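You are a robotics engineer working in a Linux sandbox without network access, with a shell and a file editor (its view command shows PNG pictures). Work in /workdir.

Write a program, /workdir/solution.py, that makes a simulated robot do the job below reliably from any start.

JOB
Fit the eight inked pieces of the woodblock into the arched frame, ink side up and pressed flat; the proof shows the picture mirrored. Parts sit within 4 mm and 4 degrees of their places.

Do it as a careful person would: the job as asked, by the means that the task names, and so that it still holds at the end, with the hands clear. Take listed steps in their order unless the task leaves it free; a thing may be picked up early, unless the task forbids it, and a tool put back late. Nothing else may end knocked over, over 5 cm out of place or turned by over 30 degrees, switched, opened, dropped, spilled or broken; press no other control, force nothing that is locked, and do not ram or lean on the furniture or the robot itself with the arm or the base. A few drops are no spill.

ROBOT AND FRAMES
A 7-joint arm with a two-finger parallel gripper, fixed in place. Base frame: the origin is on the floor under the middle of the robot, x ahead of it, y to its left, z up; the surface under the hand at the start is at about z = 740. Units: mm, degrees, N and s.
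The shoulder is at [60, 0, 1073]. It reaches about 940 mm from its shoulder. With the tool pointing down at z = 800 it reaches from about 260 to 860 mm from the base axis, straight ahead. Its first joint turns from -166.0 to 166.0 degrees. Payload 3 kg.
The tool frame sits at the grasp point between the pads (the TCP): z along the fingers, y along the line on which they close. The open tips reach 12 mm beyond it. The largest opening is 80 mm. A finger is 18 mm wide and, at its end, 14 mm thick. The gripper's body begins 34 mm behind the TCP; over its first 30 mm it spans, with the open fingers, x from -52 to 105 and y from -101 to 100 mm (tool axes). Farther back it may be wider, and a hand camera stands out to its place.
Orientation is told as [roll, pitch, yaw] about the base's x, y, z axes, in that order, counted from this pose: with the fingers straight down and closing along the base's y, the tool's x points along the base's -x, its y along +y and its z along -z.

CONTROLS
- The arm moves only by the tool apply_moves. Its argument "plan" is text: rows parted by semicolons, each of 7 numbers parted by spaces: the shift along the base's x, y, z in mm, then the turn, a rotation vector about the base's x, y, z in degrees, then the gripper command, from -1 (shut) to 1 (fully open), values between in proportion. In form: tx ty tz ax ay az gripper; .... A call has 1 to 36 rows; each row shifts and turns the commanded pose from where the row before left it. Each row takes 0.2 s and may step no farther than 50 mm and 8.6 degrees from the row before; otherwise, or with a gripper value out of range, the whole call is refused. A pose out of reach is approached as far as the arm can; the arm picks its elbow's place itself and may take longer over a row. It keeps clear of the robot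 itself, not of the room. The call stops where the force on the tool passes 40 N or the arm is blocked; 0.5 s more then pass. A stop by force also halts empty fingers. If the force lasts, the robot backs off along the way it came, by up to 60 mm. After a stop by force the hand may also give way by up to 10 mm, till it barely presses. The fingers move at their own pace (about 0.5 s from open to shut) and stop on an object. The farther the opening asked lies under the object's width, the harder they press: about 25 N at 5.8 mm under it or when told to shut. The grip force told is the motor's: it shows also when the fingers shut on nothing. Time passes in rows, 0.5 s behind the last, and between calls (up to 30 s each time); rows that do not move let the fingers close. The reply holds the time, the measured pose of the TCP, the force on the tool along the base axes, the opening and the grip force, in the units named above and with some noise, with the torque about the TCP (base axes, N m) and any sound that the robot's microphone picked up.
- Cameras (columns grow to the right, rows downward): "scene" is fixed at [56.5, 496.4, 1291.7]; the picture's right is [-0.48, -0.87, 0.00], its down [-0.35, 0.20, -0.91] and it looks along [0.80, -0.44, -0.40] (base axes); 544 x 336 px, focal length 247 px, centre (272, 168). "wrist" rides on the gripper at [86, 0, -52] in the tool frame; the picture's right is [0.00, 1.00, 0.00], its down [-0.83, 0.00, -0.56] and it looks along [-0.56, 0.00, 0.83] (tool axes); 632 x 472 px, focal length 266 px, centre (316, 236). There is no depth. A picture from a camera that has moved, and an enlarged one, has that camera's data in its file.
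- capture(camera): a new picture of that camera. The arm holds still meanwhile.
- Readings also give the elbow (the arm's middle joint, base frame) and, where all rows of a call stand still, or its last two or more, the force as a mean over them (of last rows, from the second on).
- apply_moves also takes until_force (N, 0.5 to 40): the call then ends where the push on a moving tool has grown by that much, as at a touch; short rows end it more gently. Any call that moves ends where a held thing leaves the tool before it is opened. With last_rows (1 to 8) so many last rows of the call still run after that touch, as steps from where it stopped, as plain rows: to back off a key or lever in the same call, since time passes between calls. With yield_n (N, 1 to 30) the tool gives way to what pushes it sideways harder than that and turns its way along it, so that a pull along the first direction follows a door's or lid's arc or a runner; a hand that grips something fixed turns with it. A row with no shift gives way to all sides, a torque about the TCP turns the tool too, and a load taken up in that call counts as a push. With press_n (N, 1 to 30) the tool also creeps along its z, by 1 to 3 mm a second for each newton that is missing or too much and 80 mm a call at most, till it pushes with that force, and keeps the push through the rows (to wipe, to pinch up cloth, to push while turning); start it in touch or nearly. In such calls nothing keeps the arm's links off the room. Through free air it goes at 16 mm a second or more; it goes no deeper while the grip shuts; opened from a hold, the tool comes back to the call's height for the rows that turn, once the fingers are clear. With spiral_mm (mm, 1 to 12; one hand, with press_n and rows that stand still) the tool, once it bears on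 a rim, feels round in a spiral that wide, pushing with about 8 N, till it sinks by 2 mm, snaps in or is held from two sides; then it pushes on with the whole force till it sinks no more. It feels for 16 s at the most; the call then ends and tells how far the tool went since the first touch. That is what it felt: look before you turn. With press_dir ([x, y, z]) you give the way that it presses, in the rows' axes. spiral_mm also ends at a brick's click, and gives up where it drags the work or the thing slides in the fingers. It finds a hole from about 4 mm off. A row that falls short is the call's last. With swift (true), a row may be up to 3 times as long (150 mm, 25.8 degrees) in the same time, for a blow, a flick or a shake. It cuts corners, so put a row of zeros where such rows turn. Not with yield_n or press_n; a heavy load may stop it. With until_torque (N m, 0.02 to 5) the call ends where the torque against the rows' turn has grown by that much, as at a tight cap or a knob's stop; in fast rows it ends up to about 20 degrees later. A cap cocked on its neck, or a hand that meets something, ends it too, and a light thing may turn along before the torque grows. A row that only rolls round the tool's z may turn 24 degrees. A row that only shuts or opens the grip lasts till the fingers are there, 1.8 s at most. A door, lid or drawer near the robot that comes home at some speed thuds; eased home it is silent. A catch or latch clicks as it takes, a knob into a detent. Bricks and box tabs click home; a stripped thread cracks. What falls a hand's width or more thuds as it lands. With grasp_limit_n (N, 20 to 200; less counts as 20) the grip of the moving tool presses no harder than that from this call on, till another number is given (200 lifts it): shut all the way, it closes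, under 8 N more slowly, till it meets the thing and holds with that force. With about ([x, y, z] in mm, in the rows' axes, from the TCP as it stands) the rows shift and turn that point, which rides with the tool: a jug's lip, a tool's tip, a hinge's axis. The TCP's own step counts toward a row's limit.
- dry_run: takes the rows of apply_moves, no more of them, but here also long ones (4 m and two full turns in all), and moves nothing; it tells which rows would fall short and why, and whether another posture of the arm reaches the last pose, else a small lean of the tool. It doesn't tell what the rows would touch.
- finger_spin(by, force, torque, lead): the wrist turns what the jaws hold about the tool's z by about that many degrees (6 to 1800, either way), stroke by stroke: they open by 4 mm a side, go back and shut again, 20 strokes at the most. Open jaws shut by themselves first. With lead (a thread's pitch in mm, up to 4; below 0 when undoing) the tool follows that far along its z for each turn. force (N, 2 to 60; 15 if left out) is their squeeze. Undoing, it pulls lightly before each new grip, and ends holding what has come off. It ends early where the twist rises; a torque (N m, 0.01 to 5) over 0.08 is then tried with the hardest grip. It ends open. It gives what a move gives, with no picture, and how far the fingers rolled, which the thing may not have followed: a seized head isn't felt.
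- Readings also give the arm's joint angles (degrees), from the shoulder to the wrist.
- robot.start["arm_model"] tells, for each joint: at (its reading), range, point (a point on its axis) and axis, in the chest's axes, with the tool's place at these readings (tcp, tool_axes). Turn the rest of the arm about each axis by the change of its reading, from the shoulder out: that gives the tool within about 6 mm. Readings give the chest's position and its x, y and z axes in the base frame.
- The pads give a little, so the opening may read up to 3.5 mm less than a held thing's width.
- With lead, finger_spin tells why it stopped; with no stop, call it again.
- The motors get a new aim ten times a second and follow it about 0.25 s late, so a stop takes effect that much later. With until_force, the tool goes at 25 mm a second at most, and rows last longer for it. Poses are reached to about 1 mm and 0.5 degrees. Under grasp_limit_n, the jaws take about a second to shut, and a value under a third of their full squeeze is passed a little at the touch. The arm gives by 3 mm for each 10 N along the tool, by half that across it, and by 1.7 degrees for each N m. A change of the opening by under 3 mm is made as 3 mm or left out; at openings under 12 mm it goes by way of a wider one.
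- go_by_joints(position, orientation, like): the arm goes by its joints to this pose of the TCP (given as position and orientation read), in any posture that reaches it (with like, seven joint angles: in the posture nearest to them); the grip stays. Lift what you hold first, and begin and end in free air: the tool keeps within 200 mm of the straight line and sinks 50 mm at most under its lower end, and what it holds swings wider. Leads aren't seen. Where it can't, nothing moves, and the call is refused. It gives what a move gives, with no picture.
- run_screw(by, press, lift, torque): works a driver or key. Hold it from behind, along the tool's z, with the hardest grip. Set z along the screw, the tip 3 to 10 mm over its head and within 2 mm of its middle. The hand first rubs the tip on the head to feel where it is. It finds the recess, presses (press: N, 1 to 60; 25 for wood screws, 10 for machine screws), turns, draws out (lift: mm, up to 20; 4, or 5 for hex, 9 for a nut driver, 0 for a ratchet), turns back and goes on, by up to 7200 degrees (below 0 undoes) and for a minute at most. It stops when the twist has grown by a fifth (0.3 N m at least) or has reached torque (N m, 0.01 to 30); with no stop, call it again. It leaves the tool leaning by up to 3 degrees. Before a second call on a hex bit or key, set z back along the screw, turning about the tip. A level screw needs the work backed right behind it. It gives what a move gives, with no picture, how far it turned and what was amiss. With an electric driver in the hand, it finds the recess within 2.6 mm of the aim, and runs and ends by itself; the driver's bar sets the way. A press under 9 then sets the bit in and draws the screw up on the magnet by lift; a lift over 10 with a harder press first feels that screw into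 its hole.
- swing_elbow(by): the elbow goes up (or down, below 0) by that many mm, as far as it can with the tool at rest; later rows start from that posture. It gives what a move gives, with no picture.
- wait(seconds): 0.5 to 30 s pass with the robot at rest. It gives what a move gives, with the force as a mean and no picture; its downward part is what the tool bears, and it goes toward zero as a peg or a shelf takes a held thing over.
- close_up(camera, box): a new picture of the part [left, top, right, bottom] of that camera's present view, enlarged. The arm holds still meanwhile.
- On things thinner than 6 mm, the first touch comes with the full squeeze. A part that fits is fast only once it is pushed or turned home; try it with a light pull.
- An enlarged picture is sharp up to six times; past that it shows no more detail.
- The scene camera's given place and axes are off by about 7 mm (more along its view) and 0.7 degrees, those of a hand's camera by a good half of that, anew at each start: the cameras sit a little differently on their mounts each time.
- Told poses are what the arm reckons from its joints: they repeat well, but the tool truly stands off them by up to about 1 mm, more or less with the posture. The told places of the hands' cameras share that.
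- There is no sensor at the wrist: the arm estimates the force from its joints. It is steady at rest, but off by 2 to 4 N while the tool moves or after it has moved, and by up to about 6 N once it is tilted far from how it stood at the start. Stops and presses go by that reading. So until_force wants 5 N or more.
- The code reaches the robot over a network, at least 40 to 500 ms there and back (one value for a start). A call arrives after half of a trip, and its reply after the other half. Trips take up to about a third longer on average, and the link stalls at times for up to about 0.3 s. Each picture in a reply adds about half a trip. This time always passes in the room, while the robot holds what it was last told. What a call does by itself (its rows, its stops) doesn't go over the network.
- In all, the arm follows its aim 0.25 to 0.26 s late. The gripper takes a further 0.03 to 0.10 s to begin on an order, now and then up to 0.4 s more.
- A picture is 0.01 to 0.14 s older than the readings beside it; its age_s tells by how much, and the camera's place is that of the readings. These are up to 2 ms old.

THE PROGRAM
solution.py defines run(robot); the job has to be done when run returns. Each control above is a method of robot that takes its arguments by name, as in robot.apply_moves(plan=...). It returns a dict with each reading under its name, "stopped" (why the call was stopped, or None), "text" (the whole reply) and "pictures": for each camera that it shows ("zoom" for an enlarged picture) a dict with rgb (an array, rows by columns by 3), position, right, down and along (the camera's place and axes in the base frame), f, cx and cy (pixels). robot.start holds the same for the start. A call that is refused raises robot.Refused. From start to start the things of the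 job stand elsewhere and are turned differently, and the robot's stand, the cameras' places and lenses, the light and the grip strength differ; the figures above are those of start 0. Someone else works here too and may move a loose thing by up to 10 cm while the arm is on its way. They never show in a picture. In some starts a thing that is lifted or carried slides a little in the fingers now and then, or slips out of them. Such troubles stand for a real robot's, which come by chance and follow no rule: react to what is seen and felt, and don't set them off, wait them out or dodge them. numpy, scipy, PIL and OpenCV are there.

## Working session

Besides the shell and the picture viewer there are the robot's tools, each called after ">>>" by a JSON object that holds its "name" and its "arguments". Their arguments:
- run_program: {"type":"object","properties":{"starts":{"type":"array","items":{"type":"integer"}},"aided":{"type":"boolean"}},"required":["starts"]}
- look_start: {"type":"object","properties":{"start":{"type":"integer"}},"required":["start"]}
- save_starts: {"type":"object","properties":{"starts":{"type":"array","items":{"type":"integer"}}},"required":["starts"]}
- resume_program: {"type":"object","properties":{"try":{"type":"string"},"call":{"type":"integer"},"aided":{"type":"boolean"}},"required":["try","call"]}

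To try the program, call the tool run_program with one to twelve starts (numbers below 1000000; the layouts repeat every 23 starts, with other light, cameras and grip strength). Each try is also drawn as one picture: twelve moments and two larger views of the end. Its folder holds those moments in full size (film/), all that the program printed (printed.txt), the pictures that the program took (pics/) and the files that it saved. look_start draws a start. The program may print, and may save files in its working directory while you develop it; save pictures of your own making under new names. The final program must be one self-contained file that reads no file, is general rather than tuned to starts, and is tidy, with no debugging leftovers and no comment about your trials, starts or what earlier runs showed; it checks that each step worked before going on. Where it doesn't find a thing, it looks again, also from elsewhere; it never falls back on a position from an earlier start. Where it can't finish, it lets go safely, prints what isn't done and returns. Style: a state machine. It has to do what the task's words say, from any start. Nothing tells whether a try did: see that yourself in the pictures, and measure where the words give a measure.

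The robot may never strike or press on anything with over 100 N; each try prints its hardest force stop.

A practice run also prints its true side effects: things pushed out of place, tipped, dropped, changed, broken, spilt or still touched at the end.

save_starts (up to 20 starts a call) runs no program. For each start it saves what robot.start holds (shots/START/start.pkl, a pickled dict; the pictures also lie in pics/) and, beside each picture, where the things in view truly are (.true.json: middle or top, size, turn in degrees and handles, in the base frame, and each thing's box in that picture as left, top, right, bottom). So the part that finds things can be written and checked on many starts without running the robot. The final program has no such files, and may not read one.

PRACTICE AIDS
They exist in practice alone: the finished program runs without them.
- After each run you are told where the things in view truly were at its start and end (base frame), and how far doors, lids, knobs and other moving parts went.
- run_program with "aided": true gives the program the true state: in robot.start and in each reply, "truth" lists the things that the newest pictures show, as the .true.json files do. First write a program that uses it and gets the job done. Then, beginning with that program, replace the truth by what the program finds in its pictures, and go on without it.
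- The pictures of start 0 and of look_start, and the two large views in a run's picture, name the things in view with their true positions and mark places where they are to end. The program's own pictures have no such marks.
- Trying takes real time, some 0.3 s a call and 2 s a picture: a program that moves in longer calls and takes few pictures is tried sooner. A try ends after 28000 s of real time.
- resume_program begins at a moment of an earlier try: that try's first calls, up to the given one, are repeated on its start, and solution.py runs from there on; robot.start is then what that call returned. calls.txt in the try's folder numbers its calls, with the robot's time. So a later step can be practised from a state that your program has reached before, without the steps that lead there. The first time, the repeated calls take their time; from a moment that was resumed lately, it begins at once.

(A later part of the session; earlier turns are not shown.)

```bash
cd /workdir && sed -n 1,370p src/p6_job.py
```

```text
# --------------------------------------------------------------------- the job

WORK_LEVEL = 770.0      # about where things are first looked for
APPROACH = 70.0         # the first look before a grasp is taken from this far back,
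LAST_LOOK = 18.0        # and the last from this far
HOVER = THICKNESS + 5   # a piece is lined up this far over its place
ENTERED = THICKNESS - 6     # from here down, its neighbours' walls guide it
RELEASE = 9.0           # the jaws open by this much to let it go
LIGHT, FIRM = 7.0, 18.0     # the forces of a touch and of a press
NUDGES = 3              # how often a piece is nudged to make room for others
TRIES = 20              # how many steps may be begun for one piece
SEARCHES = 10           # how often the frame may be looked for while no piece goes in

# Lookouts as (radius, bearing from the frame's, twist of the hand).
LOOKOUTS = [*((600, bearing, 0) for bearing in (-30, 30, 0, -60, 60)),
            *((620, bearing, 150) for bearing in (40, 0, -40)),
            *((500, bearing, 70) for bearing in (-80, -40, 0, 40, 80))]


def miss_of(shape, pose, target):
    """How far a shape's outline lies beside that of a target pose, and how far above or below."""
    corners = at_height(shape.outline, 0)
    off = apply(pose, corners) - apply(target, corners)
    return np.linalg.norm(off[:, :2], axis=1).max(), abs(off[:, 2]).max()


def on_side(pose):
    return FALLEN <= tilt_of(pose) < 180 - FALLEN


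def hand_eye(sightings, frame):
    """The camera's mount and the frame's level pose that make (view, pose) sightings agree.

    The frame keeps its height. Gives both, and the mean disagreement that is left.
    """
    corners, mount = at_height(FRAME.outline, 0), sightings[0][0].mount
    seen = [apply(inverse(view.pose) @ pose, corners) for view, pose in sightings]

    def poses(x):
        return mount @ stepped(np.eye(4), x[:6]), stepped(frame, np.r_[x[6:8], 0, 0, 0, x[8]])

    def misses(x):
        camera, place = poses(x)
        return np.ravel([apply(view.tool @ camera, points) - apply(place, corners)
                         for (view, _), points in zip(sightings, seen)])

    solution = optimize.least_squares(misses, np.zeros(9), loss="soft_l1", f_scale=0.4)
    return *poses(solution.x), abs(solution.fun).mean()


def press_points(shape):
    """Where to press a piece: its middle and, if it is long, near both ends."""
    spread, axes = np.linalg.eigh(moments_of(shape.outline)[2])
    grid = np.mgrid[-100:100:2, -50:50:2].reshape(2, -1).T
    grid = grid[signed_distance(shape.outline, grid) < -8]
    aims = np.outer([0, -1.2, 1.2] if shape.radius > 55 else [0], np.sqrt(spread[1]) * axes[:, 1])
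    return at_height([grid[np.linalg.norm(grid - aim, axis=1).argmin()] for aim in aims], 0)


class Scene:
    """What is known of the frame and the pieces."""

    def __init__(self, frame):
        self.frame = frame
        self.loose = {}         # the poses of the pieces that lie about
        self.placed = {}        # the poses of those at their places, in the frame's axes
        self.pressed = set()    # the placed ones that have been felt to lie flat
        self.nudges = Counter()

    @property
    def rim(self):
        return self.frame[2, 3]

    @property
    def board(self):
        return self.rim - FRAME_HEIGHT

    def home(self, name):
        return self.frame @ PIECES[name].home

    def pose(self, name):
        return self.frame @ self.placed[name] if name in self.placed else self.loose[name]

    def offset(self, name):
        return miss_of(PIECES[name], self.pose(name), self.home(name))[0]

    def missing(self):
        return [name for name in PIECES if name not in self.loose and name not in self.placed]

    def gap(self, name, pose, others):
        """How far a piece in a pose lies from other (name, pose) pieces, in plan; 1.5 at most."""
        outline = apply(pose, at_height(along_outline(PIECES[name].outline, 3)[0], 0))
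        return min([1.5] + [PIECES[other].plan_distance(apply(inverse(at), outline)[:, :2]).min()
                            for other, at in others if other != name])

    def seated(self, name):
        """Whether a piece is in, and leaves room for those that are to come."""
        to_come = [(other, self.home(other)) for other in PIECES if other not in self.placed]
        return (name in self.pressed and self.offset(name) < 3.3
                and (self.nudges[name] >= NUDGES or self.gap(name, self.pose(name), to_come) > -0.6))

    def entry(self, name):
        """The shift from a piece's place at which it best passes those that are in."""
        others = [(other, self.pose(other)) for other in self.placed]

        def merit(shift):
            pose = shifted(self.home(name), shift)
            return self.gap(name, pose, others) - 0.15 * np.linalg.norm(shift)

        return max(np.mgrid[-1.5:2:0.5, -1.5:2:0.5, :1].reshape(3, -1).T, key=merit)

    def urgency(self, name):
        """First come the placed pieces that nothing lies on, then any that may be in the way."""
        if name in self.placed:
            over = apply(self.pose(name), press_points(PIECES[name]) + 17 * UP)
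            return 3 if room_for(over, self.solids(but=self.placed)) > 15 else 1
        if name in self.loose:
            corners = apply(inverse(self.frame) @ self.loose[name], PIECES[name].corners)
            margin = np.where(corners[:, 2] > THICKNESS - POCKET_DEPTH + HEADROOM, 120, 5)
            return 2 * (signed_distance(FRAME.hole, corners[:, :2]) < margin).any()
        return 2

    def forget(self, name):
        self.loose.pop(name, None)
        self.placed.pop(name, None)
        self.pressed.discard(name)

    def note(self, name, pose):
        """Takes a piece's pose as that of a placed or of a loose one."""
        self.forget(name)
        beside, above = miss_of(PIECES[name], pose, self.home(name))
        if beside < 4 and above < 14 or beside < 10 and above < 3:
            self.placed[name] = inverse(self.frame) @ pose
        else:
            self.loose[name] = pose

    def solids(self, but=()):
        return [(FRAME, self.frame)] + [(PIECES[name], self.pose(name))
                                        for name in (*self.placed, *self.loose) if name not in but]

    def refit_frame(self, view, along_with=(), held=()):
        """Brings the frame's pose up to date from a view; tells whether the view shows it.

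        Some placed pieces may be fitted along with it, as one rigid group. Its close-set
        edges are easily taken for each other, so several fits compete.
        """
        parts = alone(FRAME) + [(PIECES[name], self.placed[name]) for name in along_with]
        others = [*self.solids(but=along_with)[1:], *held]
        starts = ((0, 0, 3), (-2.5, 0, 3), (2.5, 0, 3), (0, -2.5, 3), (0, 2.5, 3), (0, 0, 12))
        found = max((fit(parts, self.frame @ pose_of([x, y, 0]), view, LEVEL, slack, others,
                         anchor=self.frame) for x, y, slack in starts), key=lambda f: f.support)
        if found.good(0.55 if distance(found.pose, self.frame)[0] < 3 else 0.85, 0.1):
            self.frame = levelled(found.pose, self.rim)
            return True
        return bool(along_with) and self.refit_frame(view, (), held)

    def refind(self, name, view):
        """A piece's pose in a view, where it was last seen or near there; None if it is gone."""
        before, others = self.pose(name), self.solids(but=[name])
        found = best_fit(alone(PIECES[name]), before, view, others, NEAR)
        if found.good(0.8):
            return found.pose
        pose = recognise(name, view, before[:3, 3], 40, others)
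        if pose is None:
            return found.pose if found.good() else None
        return pose if abs(view.facing(pose)) > EDGE_ON else None

    def remeasure(self, name, view):
        """Brings a placed piece up to date; one that was felt to lie flat is hardly doubted."""
        shape, top, others = PIECES[name], self.home(name)[2, 3], self.solids(but=[name])
        before = levelled(self.pose(name), top)
        if judge(alone(shape), before, view, others).seen < 0.65:
            return
        flat = best_fit(alone(shape), before, view, others, LEVEL)
        inked = Chart(view, before[:3, 3], shape.radius + 40).share(name, shape, flat.pose) > 0.3
        if inked and flat.good(0.4 if name in self.pressed else 0.75):
            self.placed[name] = inverse(self.frame) @ levelled(flat.pose, top)
        elif not (inked and name in self.pressed):
            pose = self.refind(name, view)
            if pose is not None:
                self.note(name, pose)
            elif not inked:
                self.forget(name)


class Job:
    """The state machine. Each state is a method that returns the next one, or None to end."""

    def __init__(self, robot):
        self.arm = Arm(robot)
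        self.scene = Scene(pose_of(self.arm.place_at(560, 0, WORK_LEVEL)))
        pinches = {name: pinches_of(shape) for name, shape in PIECES.items()}
        self.grasps = {name: grasps_of(pinches[name]) for name in PIECES}
        self.back_grasps = {name: back_grasps_of(PIECES[name], pinches[name]) for name in PIECES}
        self.tries, self.presses = Counter(), Counter()
        self.unfound = []       # the pieces that the last search missed
        self.calibrated = self.checked = False
        self.searches = self.looks = self.jams = 0
        self.name = self.grasp = None
        self.held = None        # the pose of the piece in the fingers, in the tool's axes
        self.origin = None      # the pose in which that piece lay
        self.hint = None        # where to begin looking for missing pieces

    def run(self):
        state = self.find_frame
        for _ in range(1000):
            try:
                state = state()
            except Interrupted as reason:
                print(f"A move ended early: {reason}")
                state = self.recover
            if state is None:
                break
        self.finish()

    @property
    def shape(self):
        return PIECES[self.name]

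    @property
    def home(self):
        return self.scene.home(self.name)

    def held_solids(self):
        return [] if self.held is None else [(self.shape, self.arm.tool @ self.held)]

    # ---- moves that several states use

    def travel(self, goal):
        """Takes the tool to a pose, over everything that is known and no higher than that."""
        top = max(self.scene.rim + 15, *(heights_of(*solid).max() for solid in self.scene.solids()))
        points = np.vstack([PALM_POINTS, (0, 0, FINGER_TIP + 10)])
        if self.held is not None:
            points = np.vstack([points, apply(self.held, self.shape.corners)])
        hang = max(-(points @ tool[2, :3]).min() for tool in (self.arm.tool, goal))
        self.arm.travel(goal, top + 12 + hang)

    def touch(self, place, over=THICKNESS + 2, under=5.0):
        """Feels for a place with the shut fingers, from over it to under it; tells if they bear."""
        arm = self.arm
        arm.jaws = 0.0
        self.travel(pose_of(place + (FINGER_TIP + over) * UP, hand_rotation(arm.polar(place)[1])))
        return arm.feel(-(over + under) * UP, LIGHT) > 1

    def lookouts(self, first):
        """A round of (place, distance, twist, pitch) lookouts that begins over a place."""
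        arm, middle = self.arm, self.arm.polar(self.scene.frame[:3, 3])[1]
        radius, bearing = arm.polar(first)
        return [(arm.place_at(radius, np.clip(middle + offset, -120, 120), self.scene.rim - 4),
                 400 if self.held is None else 300, twist, 20)
                for radius, offset, twist in [(min(radius, 640), bearing - middle, 0), *LOOKOUTS]]

    def side_lookouts(self, pose):
        """The lookouts that face a piece that stands on its side."""
        arm, place = self.arm, pose[:3, 3]
        twist = np.degrees(np.arctan2(pose[1, 2], pose[0, 2])) - arm.polar(place)[1]
        both = [(place, 300, twist + flip, 0) for flip in (180, 0)]
        return [lookout for lookout in both if arm.reaches(arm.viewpoint(*lookout))]

    def chart_from(self, lookout):
        self.travel(self.arm.viewpoint(*lookout))
        return Chart(self.arm.look(), lookout[0], 520)

    # ---- states: finding the frame and the pieces

    def find_frame(self):
        scene = self.scene
        self.searches += 1
        for lookout in self.lookouts(scene.frame[:3, 3]) if self.searches <= SEARCHES else ():
            chart = self.chart_from(lookout)
            for _, guess in chart.guesses("frame", [np.eye(4)])[:1]:
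                inside = [(PIECES[name], levelled(guess, scene.rim) @ pose)
                          for name, pose in scene.placed.items()]
                pose = recognise("frame", chart.view, guess[:3, 3], 20, inside + self.held_solids())
                if pose is None or tilt_of(pose) > 6:
                    continue
                scene.frame = levelled(pose, scene.rim if self.calibrated else pose[2, 3])
                if not self.calibrated:
                    return self.feel_floor
                return self.check if self.held is None else self.carry
        print("The frame was not found.")
        return None

    def feel_floor(self):
        """Learns the frame's height by touch."""
        frame = self.scene.frame
        touched = self.touch(frame[:3, 3] - POCKET_DEPTH * UP, over=30, under=30)
        floor = self.arm.tool[2, 3] - FINGER_TIP
        self.arm.rise(40)
        self.arm.jaws = FULL_OPENING
        if not touched:
            return self.find_frame
        self.scene.frame = levelled(frame, floor + POCKET_DEPTH)
        return self.calibrate

    def calibrate(self):
        """Learns how the camera sits on the hand, from views all round the frame."""
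        frame, mount, error, views = self.scene.frame, self.arm.mount, np.inf, []
        for twist, pitch in ((0, 34), (-75, 0), (90, 0), (170, 0)):
            self.travel(self.arm.viewpoint(frame[:3, 3], 230, twist, pitch))
            views.append(self.arm.look())
        poses = [recognise("frame", view, frame[:3, 3], 40) for view in views]
        for slack in (5, 2, 2):
            fits = [fit(alone(FRAME), frame if pose is None else pose, view, FREE, slack)
                    for view, pose in zip(views, poses)]
            sightings = [(view, found.pose) for view, found in zip(views, fits) if found.good()]
            if len(sightings) >= 3:
                mount, frame, error = hand_eye(sightings, frame)
                for view in views:
                    view.mount = mount
                poses = [frame] * len(views)
        if error > 0.6:
            return self.find_frame
        self.scene.frame, self.arm.mount, self.calibrated = frame, mount, True
        return self.find_pieces

    def find_pieces(self):
        """Looks for the missing pieces by their ink, and after a while by their bare wood too."""
        scene, hint, self.hint = self.scene, self.hint, None
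        self.arm.jaws = FULL_OPENING
        lookouts = self.lookouts(scene.frame[:3, 3] if hint is None else hint)
        glimpsed, visits = set(), 0
        while lookouts and scene.missing():
            chart, visits = self.chart_from(lookouts.pop(0)), visits + 1
            searches = [(name, name) for name in scene.missing()]
            searches += [(name, WOOD) for name in scene.missing()
                         if visits > 3 or name == self.name or name in glimpsed]
            for name, colour in searches:
                pose = self.spot(name, chart, colour) if name in scene.missing() else None
                if pose is not None and abs(chart.view.facing(pose)) > EDGE_ON:
                    scene.note(name, pose)
                elif pose is not None and name not in glimpsed:
                    glimpsed.add(name)
                    lookouts[:0] = self.side_lookouts(pose)
        self.unfound = scene.missing()
        return self.check

    def spot(self, name, chart, colour):
        """Looks closer at a chart's patches of a colour; gives the piece's pose if one is it."""
        shape, known = PIECES[name], self.scene.solids()
        places = chart.patches(colour, shape, known)
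        for place in [place for place in places if 230 < self.arm.polar(place)[0] < 940][:3]:
            view = self.arm.look_closer(chart.view, place, shape.radius + 35)
            pose = recognise(name, view, place, 25, known)
            if pose is not None:
                return pose
        return None

    def lose_sight(self, place):
        """Goes on to look for all loose pieces anew, first at a place."""
        self.scene.loose.clear()
        self.hint = place
        return self.find_pieces

    def choose(self):
        """Picks the next step: first to finish what lies in the frame, then to fetch more."""
        scene = self.scene
        undone = {name: scene.urgency(name) for name in PIECES
                  if not scene.seated(name) and self.tries[name] < TRIES}
        if not undone:
            return None if self.checked else self.check
        self.name = min(undone, key=lambda name: (name in self.unfound, not undone[name],
                                                  self.tries[name] // 8, -undone[name]))
        self.tries[self.name] += 6 if self.name in self.unfound else 1
        self.grasp, self.looks, self.jams, self.checked = None, 0, 0, False
        if self.arm.wound_up:
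            self.travel(self.arm.viewpoint(*self.lookouts(scene.frame[:3, 3])[0]))
            self.arm.unwind()
        if self.name in scene.placed:
            return self.nudge if self.name in scene.pressed else self.press
```

```bash
cd /workdir && sed -n 371,730p src/p6_job.py; cat src/z_debug.py
```

```text
        return self.approach if self.name in scene.loose else self.find_pieces

    # ---- choosing a grasp

    def drop_of(self, tool, opening):
        """How far over this pose the tool must stay for the fingers to clear the block."""
        points, drop = apply(tool, finger_points(opening)), 0.0
        for solid, pose in self.scene.solids(but=[self.name, *self.scene.loose]):
            local = apply(inverse(pose), points)
            over = solid.plan_distance(local[:, :2]) < 1.5
            drop = max(drop, (0.8 - local[over, 2]).max(initial=0))
        return drop

    def placing_cost(self, hold, width):
        """What speaks against putting the piece in with this hold; infinite if it can't be."""
        tool = self.home @ hold
        headroom = apply(tool, PALM_POINTS)[:, 2].min() - self.home[2, 3]
        if not self.arm.reaches(shifted(tool, HOVER * UP)) or headroom < HEADROOM:
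            return np.inf
        return 0.1 * max(0, 25 - headroom) + 0.15 * self.drop_of(tool, width + 8)

    def taking_cost(self, grasp, piece):
        """What speaks against taking the piece like this; infinite if it can't be."""
        tool = piece @ grasp.hold
        if not (self.arm.reaches(tool) and self.arm.reaches(backed_off(tool, APPROACH))):
            return np.inf
        fingers, palm = apply(tool, finger_points(grasp.opening)), apply(tool, PALM_POINTS)
        ground = min(self.scene.board, heights_of(self.shape, piece).min())
        headroom = palm[:, 2].min() - self.scene.board
        if fingers[:, 2].min() < ground + 2 or headroom < HEADROOM:
            return np.inf
        solids = [*self.scene.solids(but=[self.name]), (self.shape, piece)]
        room = min(room_for(fingers, solids), room_for(palm, solids) - 4)
        if room < 1.5:
            return np.inf
        return 0.7 * max(0, 5 - room) + 0.1 * max(0, 25 - headroom)

    def plan_grasp(self, piece, keep=None):
        """The best grasp for the piece in a pose, or None; one may be kept if it will do."""
        grasps, upright = self.grasps[self.name], tilt_of(piece) < FALLEN
        if on_side(piece):
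            grasps = face_grasps_of(self.shape, piece)
        elif not upright:
            grasps = self.back_grasps[self.name]

        def cost_of(grasp):
            cost = grasp.cost + self.taking_cost(grasp, piece)
            if upright and cost < np.inf:
                cost += self.placing_cost(grasp.hold, grasp.width)
            return cost

        best, least = None, np.inf
        if keep is not None and cost_of(keep) < np.inf:
            best, least = keep, cost_of(keep) - 2
        for grasp in sorted(grasps, key=lambda grasp: grasp.cost):
            if grasp.cost >= least:
                break
            cost = cost_of(grasp)
            if cost < least:
                best, least = grasp, cost
        return best

    # ---- states: picking up

    def approach(self):
        """Goes over the piece and looks how it lies."""
        arm, before = self.arm, self.scene.loose[self.name]
        grasp = self.grasp = self.plan_grasp(before, keep=self.grasp)
        arm.jaws = FULL_OPENING
        self.travel(arm.viewpoint(before[:3, 3], 190) if grasp is None
                    else backed_off(before @ grasp.hold, APPROACH))
        pose = self.scene.refind(self.name, arm.look())
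        if pose is None:
            return self.lose_sight(before[:3, 3])
        self.scene.loose[self.name] = pose
        self.looks += 1
        if distance(before, pose)[1] > FALLEN or self.looks > 5:
            return self.choose
        if distance(before, pose)[0] > 20 or self.plan_grasp(pose, keep=grasp) is not grasp:
            return self.approach
        return self.drag if grasp is None else self.close_in

    def close_in(self):
        """Brings the open fingers just over the piece, and looks whether it is still there."""
        arm, before = self.arm, self.scene.loose[self.name]
        goal, others = backed_off(before @ self.grasp.hold, LAST_LOOK), self.scene.solids([self.name])
        arm.jaws = self.grasp.opening
        arm.settle(goal)
        found = best_fit(alone(self.shape), before, arm.look(), others, NEAR)
        if max(distance(arm.tool, goal)) > 2.5:
            self.grasp.cost += 5
        elif found.good(0.6, 0.15) and miss_of(self.shape, found.pose, before)[0] < 3:
            return self.take
        arm.follow(backed_off(arm.tool, APPROACH - LAST_LOOK))
        return self.approach

    def take(self):
        arm, grasp = self.arm, self.grasp
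        self.origin = self.scene.loose.pop(self.name)
        if arm.feel(LAST_LOOK * arm.tool[:3, 2], force=8, pace=2) < 3.5:
            arm.set_jaws(0)
            if abs(arm.opening + 1 - grasp.width) < 4:
                self.held = inverse(grasp.hold)
                self.presses[self.name] = self.scene.nudges[self.name] = 0
                arm.rise(30)
                return self.carry if tilt_of(self.origin) < FALLEN else self.set_aside
            arm.set_jaws(grasp.opening)
        grasp.cost += 2
        arm.follow(backed_off(arm.tool, APPROACH))
        return self.lose_sight(self.origin[:3, 3])

    # ---- states: putting in

    def refit_held(self, view):
        """Measures how the piece lies in the fingers; tells whether it can be put in like that."""
        found = best_fit(alone(self.shape), view.tool @ self.held, view, give=NEAR)
        if found.good(0.78):
            self.held = inverse(view.tool) @ found.pose
            return self.placing_cost(inverse(self.held), self.arm.opening) < np.inf
        return False

    def tool_for(self, shift):
        """The tool's pose that holds the piece this far from its place."""
        return shifted(self.home, shift) @ inverse(self.held)

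    def carry(self):
        if not self.refit_held(self.arm.look()):
            return self.put_back
        self.travel(self.tool_for((HOVER + 10) * UP))
        self.looks = 0
        return self.align

    def align(self):
        """Measures piece and block in one picture, and brings the piece over its gap."""
        view = self.arm.look()
        self.looks += 1
        if not self.refit_held(view) or self.looks > 8:
            return self.put_back
        if not self.scene.refit_frame(view, sorted(self.scene.pressed), self.held_solids()):
            self.jams += 1
            return self.find_frame if self.jams < 3 else self.put_back
        shift = self.scene.entry(self.name) + HOVER * UP
        beside, above = miss_of(self.shape, view.tool @ self.held, shifted(self.home, shift))
        if above < 2 and beside < 0.4 + 0.2 * self.looks:
            return self.lower
        self.arm.settle(self.tool_for(shift))
        return self.align

    def lower(self):
        """Lets the piece in among the others, then toward its place while the fingers have room."""
        arm, start = self.arm, self.arm.tool
        drop = self.drop_of(self.tool_for(0), arm.opening + RELEASE)
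        for goal in (shifted(start, (ENTERED - HOVER) * UP), self.tool_for(drop * UP)):
            if all(arm.feel((goal - arm.tool)[:3, 3], force) > 2.5 for force in (LIGHT, 2 * LIGHT)):
                self.jams += 1
                self.looks = 0
                self.scene.nudges.clear()
                arm.rise(start[2, 3] - arm.tool[2, 3], pace=8)
                return self.align if self.jams < 3 else self.put_back
        return self.let_go

    def let_go(self):
        arm = self.arm
        arm.set_jaws(arm.opening + RELEASE)
        self.held = None
        self.scene.note(self.name, self.home)
        arm.rise(25, pace=10)
        return self.check

    def check(self):
        """Looks at the whole block and measures the pieces that have been put in."""
        arm, scene = self.arm, self.scene
        arm.jaws = FULL_OPENING
        self.travel(arm.viewpoint(scene.frame[:3, 3], 190))
        view = arm.look()
        if not scene.refit_frame(view):
            return self.find_frame
        for name in reversed(list(scene.placed)):
            scene.remeasure(name, view)
        self.checked = True
        return self.choose

    def press(self):
        """Presses the piece down and feels whether it lies flat; if it won't, it is taken out."""
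        scene, pose, top = self.scene, self.scene.pose(self.name), self.home[2, 3]
        self.presses[self.name] += 1
        flat = True
        for place in sorted(apply(pose, press_points(self.shape)), key=lambda place: -place[2]):
            if self.touch(place):
                self.arm.bear_down(FIRM)
            flat &= abs(self.arm.tool[2, 3] - FINGER_TIP - top) < 1.5
            self.arm.rise(12)
        if flat:
            scene.placed[self.name] = inverse(scene.frame) @ levelled(pose, top)
            scene.pressed.add(self.name)
            self.presses[self.name] = self.searches = 0
            return self.choose if scene.seated(self.name) else self.check
        if self.presses[self.name] < 3:
            return self.check
        scene.forget(self.name)
        scene.loose[self.name] = pose
        return self.choose

    # ---- states: pieces that lie badly

    def slide(self, place, move, beyond=0.0):
        """Bears on the top of a piece at a place, and draws it along by a level move."""
        arm = self.arm
        if self.touch(place, under=THICKNESS):
            end = move @ arm.tool
            way = unit(end[:3, 3] - arm.tool[:3, 3])
            arm.follow(shifted(end, beyond * way), pace=3, press_n=LIGHT)
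        arm.rise(20)

    def nudge(self):
        """Slides a piece that lies a little beside its place toward it."""
        pose, points = self.scene.pose(self.name), press_points(self.shape)
        worst = np.linalg.norm(apply(pose - self.home, points), axis=1).argmax()
        self.scene.nudges[self.name] += 1
        self.slide(apply(pose, points[worst]), self.home @ inverse(pose), beyond=1.0)
        return self.check

    def free_moves(self, poses, way, lengths):
        """Level moves after which the piece is free in some poses, and can be taken in the last.

        The shortest and those most nearly along a way come first.
        """
        others, moves = self.scene.solids(but=[self.name]), []
        outline = along_outline(self.shape.outline, 8)[0]
        outline = np.vstack([at_height(outline, z) for z in (-2, 2 - THICKNESS)])
        for length, veer, spin in itertools.product(lengths, range(-135, 181, 45),
                                                    (0, -45, 45, -90, 90)):
            step = np.r_[length * turn(UP, veer) @ way, spin * UP]
            move = stepped(poses[0], step) @ inverse(poses[0])
            room = room_for(np.vstack([apply(move @ pose, outline) for pose in poses]), others)
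            place = (move @ poses[-1])[:3, 3]
            near = np.linalg.norm(place - self.scene.frame[:3, 3]) < 480
            if room > 4 and near and 400 < self.arm.polar(place)[0] < 780:
                moves.append((length + 0.2 * abs(veer) + 0.3 * abs(spin) - 3 * min(room, 20), move))
        for _, move in sorted(moves, key=lambda entry: entry[0])[:60]:
            grasp = self.plan_grasp(move @ poses[-1])
            if grasp is not None and grasp.cost < LAST_RESORT:
                yield move

    def grounded(self, piece):
        """The pose in which the piece would come to rest if it stood on the board."""
        piece = resting(self.shape, piece)
        return shifted(piece, (self.scene.board - heights_of(self.shape, piece).min()) * UP)

    def drag(self):
        """Slides a piece that the fingers can't take to where they can."""
        piece, frame = self.scene.loose[self.name], self.scene.frame
        landing = self.grounded(piece)
        if signed_distance(FRAME.outline, apply(inverse(frame), piece[:3, 3])[None, :2]) < 0:
            landing = shifted(landing, (FRAME_HEIGHT - POCKET_DEPTH) * UP)
        slope = piece[:3, :3] @ landing[2, :3]
        way = slope if slope[2] < 0.985 else self.arm.shoulder - piece[:3, 3]
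        move = next(self.free_moves([landing], unit(way * (1, 1, 0)), (30, 60, 90)), None)
        if move is None:
            self.tries[self.name] += 7
            return self.choose
        middle = apply(piece, press_points(self.shape)[0] - THICKNESS / 2 * UP)
        self.slide(np.r_[middle[:2], heights_of(self.shape, piece).max() - 5], move)
        return self.lose_sight((move @ piece)[:3, 3])

    def set_down(self, pose, opening=14.0):
        """Sets the held piece down about in a pose, by feel, and opens the fingers by so much."""
        arm, board = self.arm, self.scene.board
        self.travel(shifted(pose, 18 * UP) @ inverse(self.held))
        foot = heights_of(self.shape, arm.tool @ self.held).min()
        palm = apply(arm.tool, PALM_POINTS)[:, 2].min()
        arm.feel(-min(foot - board + 18, palm - board - 3) * UP, force=6, pace=2)
        pose, self.held = arm.tool @ self.held, None
        arm.set_jaws(arm.opening + opening)
        return pose

    def put_back(self):
        """Returns the held piece to where it lay, to take it afresh."""
        self.grasp.cost += 2
        pose = self.set_down(self.origin)
        self.arm.rise(40)
        return self.lose_sight(pose[:3, 3])

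    def set_aside(self):
        """Sets a fallen piece down, tipped toward its next side, to come to rest where it lay."""
        arm, grasp, level = self.arm, self.grasp, resting(self.shape, self.origin)
        way = level[:3, :3] @ grasp.way
        landing = shifted(landing_of(self.shape, self.origin, grasp), self.scene.board * UP)
        fallen = self.grounded(tipped(self.shape, landing, way, 90 - grasp.tip))
        back = apply(self.origin - fallen, -THICKNESS / 2 * UP) * (1, 1, 0)
        landing, fallen = shifted(landing, back), shifted(fallen, back)
        # Where it lay askew, or would not go over before, the ground is uneven.
        tries, askew = self.tries[self.name], distance(self.origin, level)[1] > 2.5
        lengths = (50, 90, 140, 190) if askew or tries > 4 else (0, 50, 90, 140, 190)
        for move in self.free_moves([landing, fallen], turn(UP, 100 * tries)[:, 0], lengths):
            if self.taking_cost(grasp, move @ landing) < np.inf:
                break
        else:
            return self.put_back
        self.origin = self.set_down(move @ landing, 5 if grasp.tip == PRE_TIP else 14)
        if grasp.tip == PRE_TIP:
            return self.push_over
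        arm.follow(backed_off(arm.tool, 50), pace=10)
        return self.lose_sight(self.origin[:3, 3])

    def push_over(self):
        """Leads the top of the piece over its lower edge with one finger, till it falls."""
        arm, piece, grasp = self.arm, self.origin, self.grasp
        forward = piece[:3, :3] @ grasp.way
        way, start = unit(forward * (1, 1, 0)), arm.tool
        edge = min(apply(piece, self.shape.corners), key=lambda corner: corner[2])
        fingertip = apply(start, FINGER_TIP * UP) - forward * arm.opening / 2
        contact = apply(inverse(piece), fingertip + forward * (arm.opening - grasp.width) / 2)
        path = []
        for angle in range(0, 60, 6):
            pose = tipped(self.shape, piece, way, angle)
            path.append(shifted(start, apply(pose, contact) - fingertip + way * angle / 12))
            if angle > 12 and (apply(pose, -THICKNESS / 2 * UP) - edge) @ way > 6:
                break
        arm.follow(*path, pace=3)
        arm.set_jaws(FULL_OPENING / 2)
        arm.rise(50, pace=10)
        return self.lose_sight(edge)

    # ---- states: trouble and the end

    def recover(self):
        """Goes on after a move that ended early."""
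        arm = self.arm
        if self.held is not None and arm.opening > self.grasp.width - 8:
            self.jams += 1
            if self.jams < 4:
                return self.put_back
        self.held = None
        arm.set_jaws(FULL_OPENING)
        arm.rise(50)
        return self.lose_sight(arm.tool[:3, 3]) if self.calibrated else self.find_frame

    def finish(self):
        """Lets go, takes the hand away and tells how the job stands."""
        try:
            if self.held is not None:
                self.set_down(self.origin)
            self.arm.set_jaws(FULL_OPENING)
            self.arm.rise(max(0.0, self.scene.rim + 180 - self.arm.tool[2, 3]), pace=30)
        except Interrupted as reason:
            print(f"The hand could not be taken away: {reason}")
        undone = [name for name in PIECES if not self.scene.seated(name)]
        print("Not seated: " + ", ".join(undone) if undone else "All eight pieces are seated.")


def run(robot):
    Job(robot).run()


# ---- practice only
import pickle as _pk, time as _time
_LOG=[]; _VIEWS=[]; _TRUTH={}; _EV=[]
def _say(*a): print(*a, flush=True)
def _f(v): return np.array2string(np.asarray(v,float),precision=2,suppress_small=True,separator=',',max_line_width=200).replace(' ','')
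class _Spy:
    def __init__(s,r): s._r=r; s.start=r.start; s.Refused=r.Refused
    def __getattr__(s,k):
        fn=getattr(s._r,k)
        def call(**kw):
            rep=fn(**kw)
            for t in rep.get('truth',None) or []: _TRUTH[t['name']]=t
            if k=='go_by_joints': _say('     UNWIND',kw['like'],'->',rep['joint angles'],rep['stopped']); _EV.append('unwind')
            if k=='apply_moves':
                rows=np.array([[float(v) for v in r.split()] for r in kw['plan'].split(';')])
                _LOG.append(('move',rows,{a:b for a,b in kw.items() if a!='plan'},{a:b for a,b in rep.items() if a not in('pictures','truth')},len(_VIEWS)))
                snd=[l for l in rep['text'].split('\n') if 'sound' in l or 'heard' in l]
                if rep['stopped'] or len(kw)>1 or snd:
                    _say('     mv',len(rows),_f(rows[:,:3].sum(0)),{a:b for a,b in kw.items() if a!='plan'},'->',rep['position'],'F',rep['contact_force'],'w',rep['gripper_width'],(rep['stopped'] or '')[:70],snd or '')
            return rep
        return call
_View=View
class View(_View):
    def __init__(s,picture,tool,mount,opening):
        super().__init__(picture,tool,mount,opening); s.n=len(_VIEWS)
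        _VIEWS.append(dict(jpg=cv2.imencode('.png',np.asarray(picture['rgb']))[1],pic={k:v for k,v in picture.items() if k!='rgb'},tool=tool,mount=mount,opening=opening,truth=dict(_TRUTH),fits=[],state=None,recs=[],ink={}))
_fit=fit
def _name(sh): return [n for n,s in SHAPES.items() if s is sh][0]
def fit(parts,pose,view,give,slack,solids=(),**prior):
    r=_fit(parts,pose,view,give,slack,solids,**prior)
    _VIEWS[view.n]['fits'].append(dict(parts=[(_name(s),p) for s,p in parts],init=pose,pose=r.pose,match=r.match,seen=r.seen,give=give,slack=slack,solids=[(_name(s),p) for s,p in solids],mount=view.mount,prior=prior))
    return r
_rec=recognise
def recognise(name,view,near,spread,solids=()):
    r=_rec(name,view,near,spread,solids)
    _VIEWS[view.n]['recs'].append(dict(name=name,near=near,spread=spread,solids=[(_name(s),p) for s,p in solids],pose=r))
    return r
_ink=Chart.share
def _ink2(self,name,shape,pose):
    r=_ink(self,name,shape,pose); _VIEWS[self.view.n]['ink'][name]=r; return r
Chart.share=_ink2
_NORMAL={'find_frame':'feel_floor','feel_floor':'calibrate','calibrate':'find_pieces','approach':'close_in approach','close_in':'take','take':'carry','carry':'align','align':'align lower','lower':'let_go','let_go':'check','check':'choose','press':'choose','find_pieces':'choose check','choose':'approach press check None'}
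def _wrap(name):
    fn=getattr(Job,name)
    def state(self,*a,**k):
        n=len(_VIEWS); sc=self.scene
        try: nxt=fn(self,*a,**k)
        except Interrupted as e:
            _say(name,self.name,'INTERRUPTED',e); _EV.append('%s:%s!%s'%(name,(self.name or '')[:4],'slip' if 'left the tool' in str(e) else 'stop')); raise
        info=''; nn=getattr(nxt,'__name__','None')
        if nn not in _NORMAL.get(name,'').split(): _EV.append('%s:%s>%s'%(name,(self.name or '')[:4],nn))
        for i in range(n,len(_VIEWS)):
            best={}; _VIEWS[i]['state']=(name,self.name)
            for f in _VIEWS[i]['fits']:
                if f['match']>=best.get(f['parts'][0][0],{'match':-1})['match']: best[f['parts'][0][0]]=f
            info+=' #%d'%i+''.join('(%s %.2f/%.2f%s)'%(k[:4],f['match'],f['seen'],' i%.2f'%_VIEWS[i]['ink'][k] if k in _VIEWS[i]['ink'] else '') for k,f in best.items())
        if name=='align' and self.held is not None: info+=' err '+_f(step_between(_VIEWS[-1]['tool']@self.held,shifted(self.home,HOVER*UP)))+' entry '+_f(sc.entry(self.name)[:2])+' fr '+_f([*sc.frame[:2,3],heading_of(sc.frame)])
        if name=='carry' and self.held is not None: info+=' inhand '+_f(step_between(inverse(self.grasp.hold),self.held))+' w %.1f'%self.arm.opening
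        if name in('approach','inspect') and self.name in sc.loose:
            g=self.grasp; P=sc.loose[self.name]
            info+=' piece %s tilt %.0f r %.0f'%(_f(P[:3,3]),tilt_of(P),self.arm.polar(P[:3,3])[0])
            if g is not None: info+=' grasp %s hd %.0f lean %.0f roll %.0f w %.0f c %.1f'%(_f(g.hold[:3,3]),heading_of(g.hold[:3,:3]@DOWN),tilt_of(g.hold[:3,:3]@DOWN),np.degrees(g.hold[2,1]),g.width,g.cost+self.taking_cost(g,P))+(' tip %d'%g.tip if g.tip else '')
        if name=='check': info+=' fr '+_f([*sc.frame[:2,3],heading_of(sc.frame)])+' off '+' '.join('%s%s'%(k[:2],_f(np.round(step_between(PIECES[k].home,p),1)[[0,1,5] if tilt_of(p)<.1 else slice(6)])) for k,p in sc.placed.items())
        if name in('calibrate','feel_floor','find_frame'): info+=' frame '+_f(sc.frame[:3,3])+' mount '+_f(self.arm.mount[:3,3])
        if name!='choose' or nn not in('approach','press'): _say('[%.0f] %s %s -> %s%s'%(self.arm.reading['time_s'],name,self.name,nn,info))
        return nxt
    state.__name__=name
    setattr(Job,name,state)
for _n in [n for n,f in list(vars(Job).items()) if callable(f) and n in STATES_DEBUG]: _wrap(_n)
def _main(job): job.run()
def run(robot):
    import sys, io
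    out=sys.stdout; sys.stdout=open('trace.txt','w'); t=_time.time()
    try:
        job=Job(_Spy(robot)); _main(job)
    except Exception:
        import traceback; traceback.print_exc(file=sys.stdout); traceback.print_exc(file=out)
    finally:
        _say('EVENTS',' '.join(_EV))
        sys.stdout.close(); sys.stdout=out
        _pk.dump((_LOG,_VIEWS),open('log.pkl','wb'))
    print('seated',sum(map(job.scene.seated,PIECES)),'pics',len(_VIEWS),'real %.0f'%(_time.time()-t),' '.join(_EV[:14]))
```

```bash
cd /workdir && cat dev.py ed.py build.py test_drop.py ev.py; cat t52.py; cat vw.py
```

```text
import sys,pickle,glob,time
for f in sorted(glob.glob('/workdir/src/p[1-9]_*.py')): exec(compile(open(f).read(),f,'exec'))
np.set_printoptions(precision=2,suppress=True,linewidth=200)
R0=np.diag([-1.,1.,-1.])
MOUNT0=pose_of([86,0,-52],np.array([[0,1,0],[-.827,0,-.5622],[-.5622,0,.827]]).T)
def mkview(pose,pic,mount=MOUNT0):
    Rc=Rotation.from_matrix(np.c_[pic['right'],pic['down'],pic['along']]).as_matrix()
    return View(pic,pose_of(pose['position'],Rc@MOUNT0[:3,:3].T),mount,pose['gripper_width'])
def truth_pose(t):
    n=t['name']; sh=FRAME if 'frame' in n else PIECES[n[:-6]]
    c=(sh.outline.min(0)+sh.outline.max(0))/2
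    return pose_of(t['centre'],turn(UP,t['yaw']))@pose_of([-c[0],-c[1],sh.height/2])
def draw(view,items,scale=1,gain=1.2,solids=()):
    im=cv2.resize(np.clip(view.rgb[:,:,::-1]*gain,0,255).astype('u1'),None,fx=scale,fy=scale,interpolation=cv2.INTER_CUBIC)
    for sh,pose in items:
        pr=EdgeProbe(view,sh,pose,solids)
        if not len(pr.points): continue
        off,found=pr.by_gradient(2.5)
        for p,o,f,mm in zip(pr.pixels,off,found,view.mm_per_px(pr.points)):
            cv2.circle(im,tuple(np.round((p+.5)*scale-.5).astype(int)),max(1,int(scale*.6)),(0,255,0) if f and abs(o)<max(.8,.25/mm) else (255,0,255),-1)
    return im
def sheet(l,n,name,size=None):
    l=[cv2.resize(i,size,interpolation=cv2.INTER_AREA) if size else i for i in l]
    while len(l)%n: l.append(np.zeros_like(l[0]))
    cv2.imwrite('/workdir/v/'+name,np.vstack([np.hstack(l[i:i+n]) for i in range(0,len(l),n)]))
def scatter(sets,xr,yr,size=600):
    im=np.full((size,size,3),255,'u1')
    f=lambda x,y:(int((x-xr[0])/(xr[1]-xr[0])*size),int(size-(y-yr[0])/(yr[1]-yr[0])*size))
    for t in np.arange(-3,6,.5):
        cv2.line(im,f(t,yr[0]),f(t,yr[1]),(200,200,200) if t else (0,0,0)); cv2.line(im,f(xr[0],t),f(xr[1],t),(200,200,200) if t else (0,0,0))
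    for pts,c in sets:
        for x,y in pts: cv2.circle(im,f(x,y),2,c,-1)
    return im
BGR={'street':(0,0,0),'gabled house':(0,0,255),'tree':(0,160,0),'stepped house':(0,210,210),'low house':(160,0,120),'day sky':(255,80,0),'evening sky':(200,120,255),'sun':(0,140,255),'side':(20,60,110),'wood':(200,200,0)}
def load(run):
    log,V=pickle.load(open(f'/workdir/runs/{run}/log.pkl','rb')); return log,V
def view_of(d):
    pic=dict(d['pic'],rgb=cv2.imdecode(d['jpg'],1))
    return View(pic,d['tool'],d['fits'][-1]['mount'] if d['fits'] else d['mount'],d['opening'])
def draw_probes(view,placed,solids=(),im=None,scale=1.5,gain=1.2):
    if im is None: im=cv2.resize(np.clip(view.rgb[:,:,::-1]*gain,0,255).astype('u1'),None,fx=scale,fy=scale,interpolation=cv2.INTER_CUBIC)
    for i,(sh,pose) in enumerate(placed):
        pr=EdgeProbe(view,sh,pose,[*solids,*placed[:i],*placed[i+1:]])
        if not len(pr.points): continue
        off,found=pr.by_gradient(2.5)
        for p,o,f,mm in zip(pr.pixels,off,found,view.mm_per_px(pr.points)):
            cv2.circle(im,tuple(np.round((p+.5)*scale-.5).astype(int)),1,(0,255,0) if f and abs(o)<max(.8,.25/mm) else (255,0,255) if f else (255,255,0),-1)
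    return im
def show(d,scale=1.5,only=None):
    v=view_of(d); best={}
    for f in d['fits']:
        if f['match']>=best.get(f['parts'][0][0],{'match':-1})['match']: best[f['parts'][0][0]]=f
    im=draw_probes(v,[],scale=scale)
    for k,f in best.items():
        if only and k!=only: continue
        draw_probes(v,[(SHAPES[n],f['pose']@p) for n,p in f['parts']],[(SHAPES[n],p) for n,p in f['solids']],im,scale)
    return im
def sub(f,a,b):
    f='/workdir/src/'+f; s=open(f).read(); assert s.count(a)==1,(f,s.count(a),a); open(f,'w').write(s.replace(a,b))
def between(f,a,z,b):
    f='/workdir/src/'+f; s=open(f).read(); assert s.count(a)==1,(f,s.count(a),a); i=s.index(a); j=s.index(z,i+len(a)) if z else len(s); open(f,'w').write(s[:i]+b+s[j:])
import glob,sys
src=''.join(open(f).read().rstrip('\n')+'\n\n\n' for f in sorted(glob.glob('/workdir/src/p[1-9]_*.py'))).rstrip('\n')+'\n'
if 'final' not in sys.argv:
    src+="STATES_DEBUG='find_frame feel_floor calibrate find_pieces choose approach close_in take carry align lower let_go check press recover nudge drag put_back set_aside push_over inspect'.split()\n"+open('/workdir/src/z_debug.py').read()
    for a in sys.argv[1:]: src+='\n'+open(a).read()
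open('/workdir/solution.py','w').write(src); compile(src,'s','exec'); print(len(src.splitlines()),'lines')
# practice only: let some pieces fall on purpose, to exercise the recovery
def _main(job):
    rng=np.random.default_rng(int(abs(job.arm.mount[:3,3]).sum()*1000+job.arm.tool[0,3]*7+np.asarray(job.arm.robot.start['pictures']['wrist']['rgb']).sum())%2**31)
    todo=set(rng.choice(list(PIECES),3,replace=False)); carry=job.carry
    def dropper():
        if job.name not in todo: return carry()
        todo.discard(job.name); arm=job.arm
        goal=job.tool_for((HOVER+10)*UP); goal[:2,3]+=rng.normal(0,25,2)
        a=rng.uniform(.55,1); goal[:2,3]=a*goal[:2,3]+(1-a)*arm.tool[:2,3]; goal[2,3]+=rng.uniform(0,25)
        lean=rng.choice([0,25,45]); d=turn(UP,rng.uniform(0,360))[:,0]
        job.travel(goal); 
        g2=shifted(stepped(goal,np.r_[0,0,0,d*lean]),UP*lean*1.2)
        if arm.reaches(g2): arm.follow(g2)
        _say('DROP',job.name,_f(arm.tool[:3,3]),lean); _EV.append('DROP:'+job.name[:4])
        arm.set_jaws(80); job.held=None; arm.follow(shifted(arm.tool,30*UP))
        return job.recover
    dropper.__name__='carry'
    job.carry=dropper
    job.run()
from dev import *
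# python ev.py RUN: events and the last true state of each try
for run in sorted(glob.glob('runs/%s_start*'%sys.argv[1]),key=lambda s:int(s.split('start')[1])):
    t=open(run+'/trace.txt').read().strip().split('\n')
    print(run[5:],t[-2][:60],'|',t[-1][7:int(sys.argv[2]) if len(sys.argv)>2 else 700])
from dev import *
from multiprocessing import Pool
def patches(self,colour,shape,solids,levels):
    seen = self.unexplained(solids) if colour == WOOD else self.seen
    wanted = np.linalg.eigvalsh(moments_of(shape.outline)[2]); found=[]
    for level in levels:
        mask = (self.shares[colour] * seen > level).astype(np.uint8)
        mask = cv2.morphologyEx(mask, cv2.MORPH_CLOSE, np.ones((3, 3)))
        labels, _ = ndimage.label(ndimage.binary_opening(mask, np.ones((5, 5))))
        for label, box in enumerate(ndimage.find_objects(labels), 1):
            _, middle, spread = moments_of(labels[box] == label)
            ratios = np.sqrt(np.linalg.eigvalsh(spread) / wanted) * self.STEP
            if 0.3 < ratios.min() and ratios.max() < 1.7 and 0.2 < ratios.prod() < 1.9:
                place = self.place_of(*middle + (box[1].start, box[0].start))
                found.append((abs(np.log(ratios)).sum(), place))
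    out=[]
    for _,p in sorted(found, key=lambda patch: patch[0]):
        if all(np.linalg.norm(p-q)>20 for q in out) and 230<np.hypot(p[0]-60,p[1])<940: out.append(p)
    return out
VAR=[(.5,),(.7,),(.8,),(.9,),(.5,.9),(.5,.85),(.5,.95)]
def one(run):
    log,V=load(run[5:]); out=[]
    for i,d in enumerate(V):
        if not d['state'] or d['state'][0]!='find_pieces' or d['pic']['f']>300: continue
        fr=[t for k,t in d['truth'].items() if 'frame' in k][0]
        fallen=[(k[:-6],t) for k,t in d['truth'].items() if k.endswith(' piece') and t['tilt']>45]
        if not fallen: continue
        v=view_of(d); sol=[(FRAME,truth_pose(fr))]+[(PIECES[k[:-6]],truth_pose(t)) for k,t in d['truth'].items() if k.endswith(' piece') and t['tilt']<3]
        ax=v.pose[:3,2]; ch=None
        for name,t in fallen[:1]:
            c=np.array(t['centre'],float)
            if not v.sees(c+np.array([[30,0,0],[-30,0,0],[0,30,0],[0,-30,0],[0,0,0]])).all() or len(out)>=14: continue
            ch=Chart(v,v.eye+ax*(768-v.eye[2])/ax[2],520); ray=c-v.eye; near=v.eye+ray*(768-v.eye[2])/ray[2]
            r=[]
            for lv in VAR:
                P=patches(ch,WOOD,PIECES[name],sol,lv); k=[j for j,p in enumerate(P) if np.linalg.norm(p-near)<30]
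                r.append((k[0] if k else 9,min(len(P),3)))
            out.append((run[5:],i,name,t['tilt'],r))
    return out
if __name__=='__main__':
    with Pool(2) as P: R=sum(P.map(one,sorted(glob.glob('runs/01[3456]_start*')),1),[])
    A=np.array([r[4] for r in R]); print(len(R))
    for j,lv in enumerate(VAR): print(lv,'first',(A[:,j,0]==0).sum(),'top3',(A[:,j,0]<3).sum(),'cands',A[:,j,1].sum())
    print(' | '.join('%s:%d %s t%d'%(r[0].replace('_start',':'),r[1],r[2][:4],r[3]) for r in R if r[4][4][0]>2))
from dev import *
ims=[]; run=None
for a in sys.argv[1:]:
    if '_' in a: log,V=load(a)
    else: ims.append(show(V[int(a)],1.5))
n=2 if len(ims)<=4 else 3
sheet(ims,min(n,len(ims)),'a.png',None if n==2 else (632,472))
```

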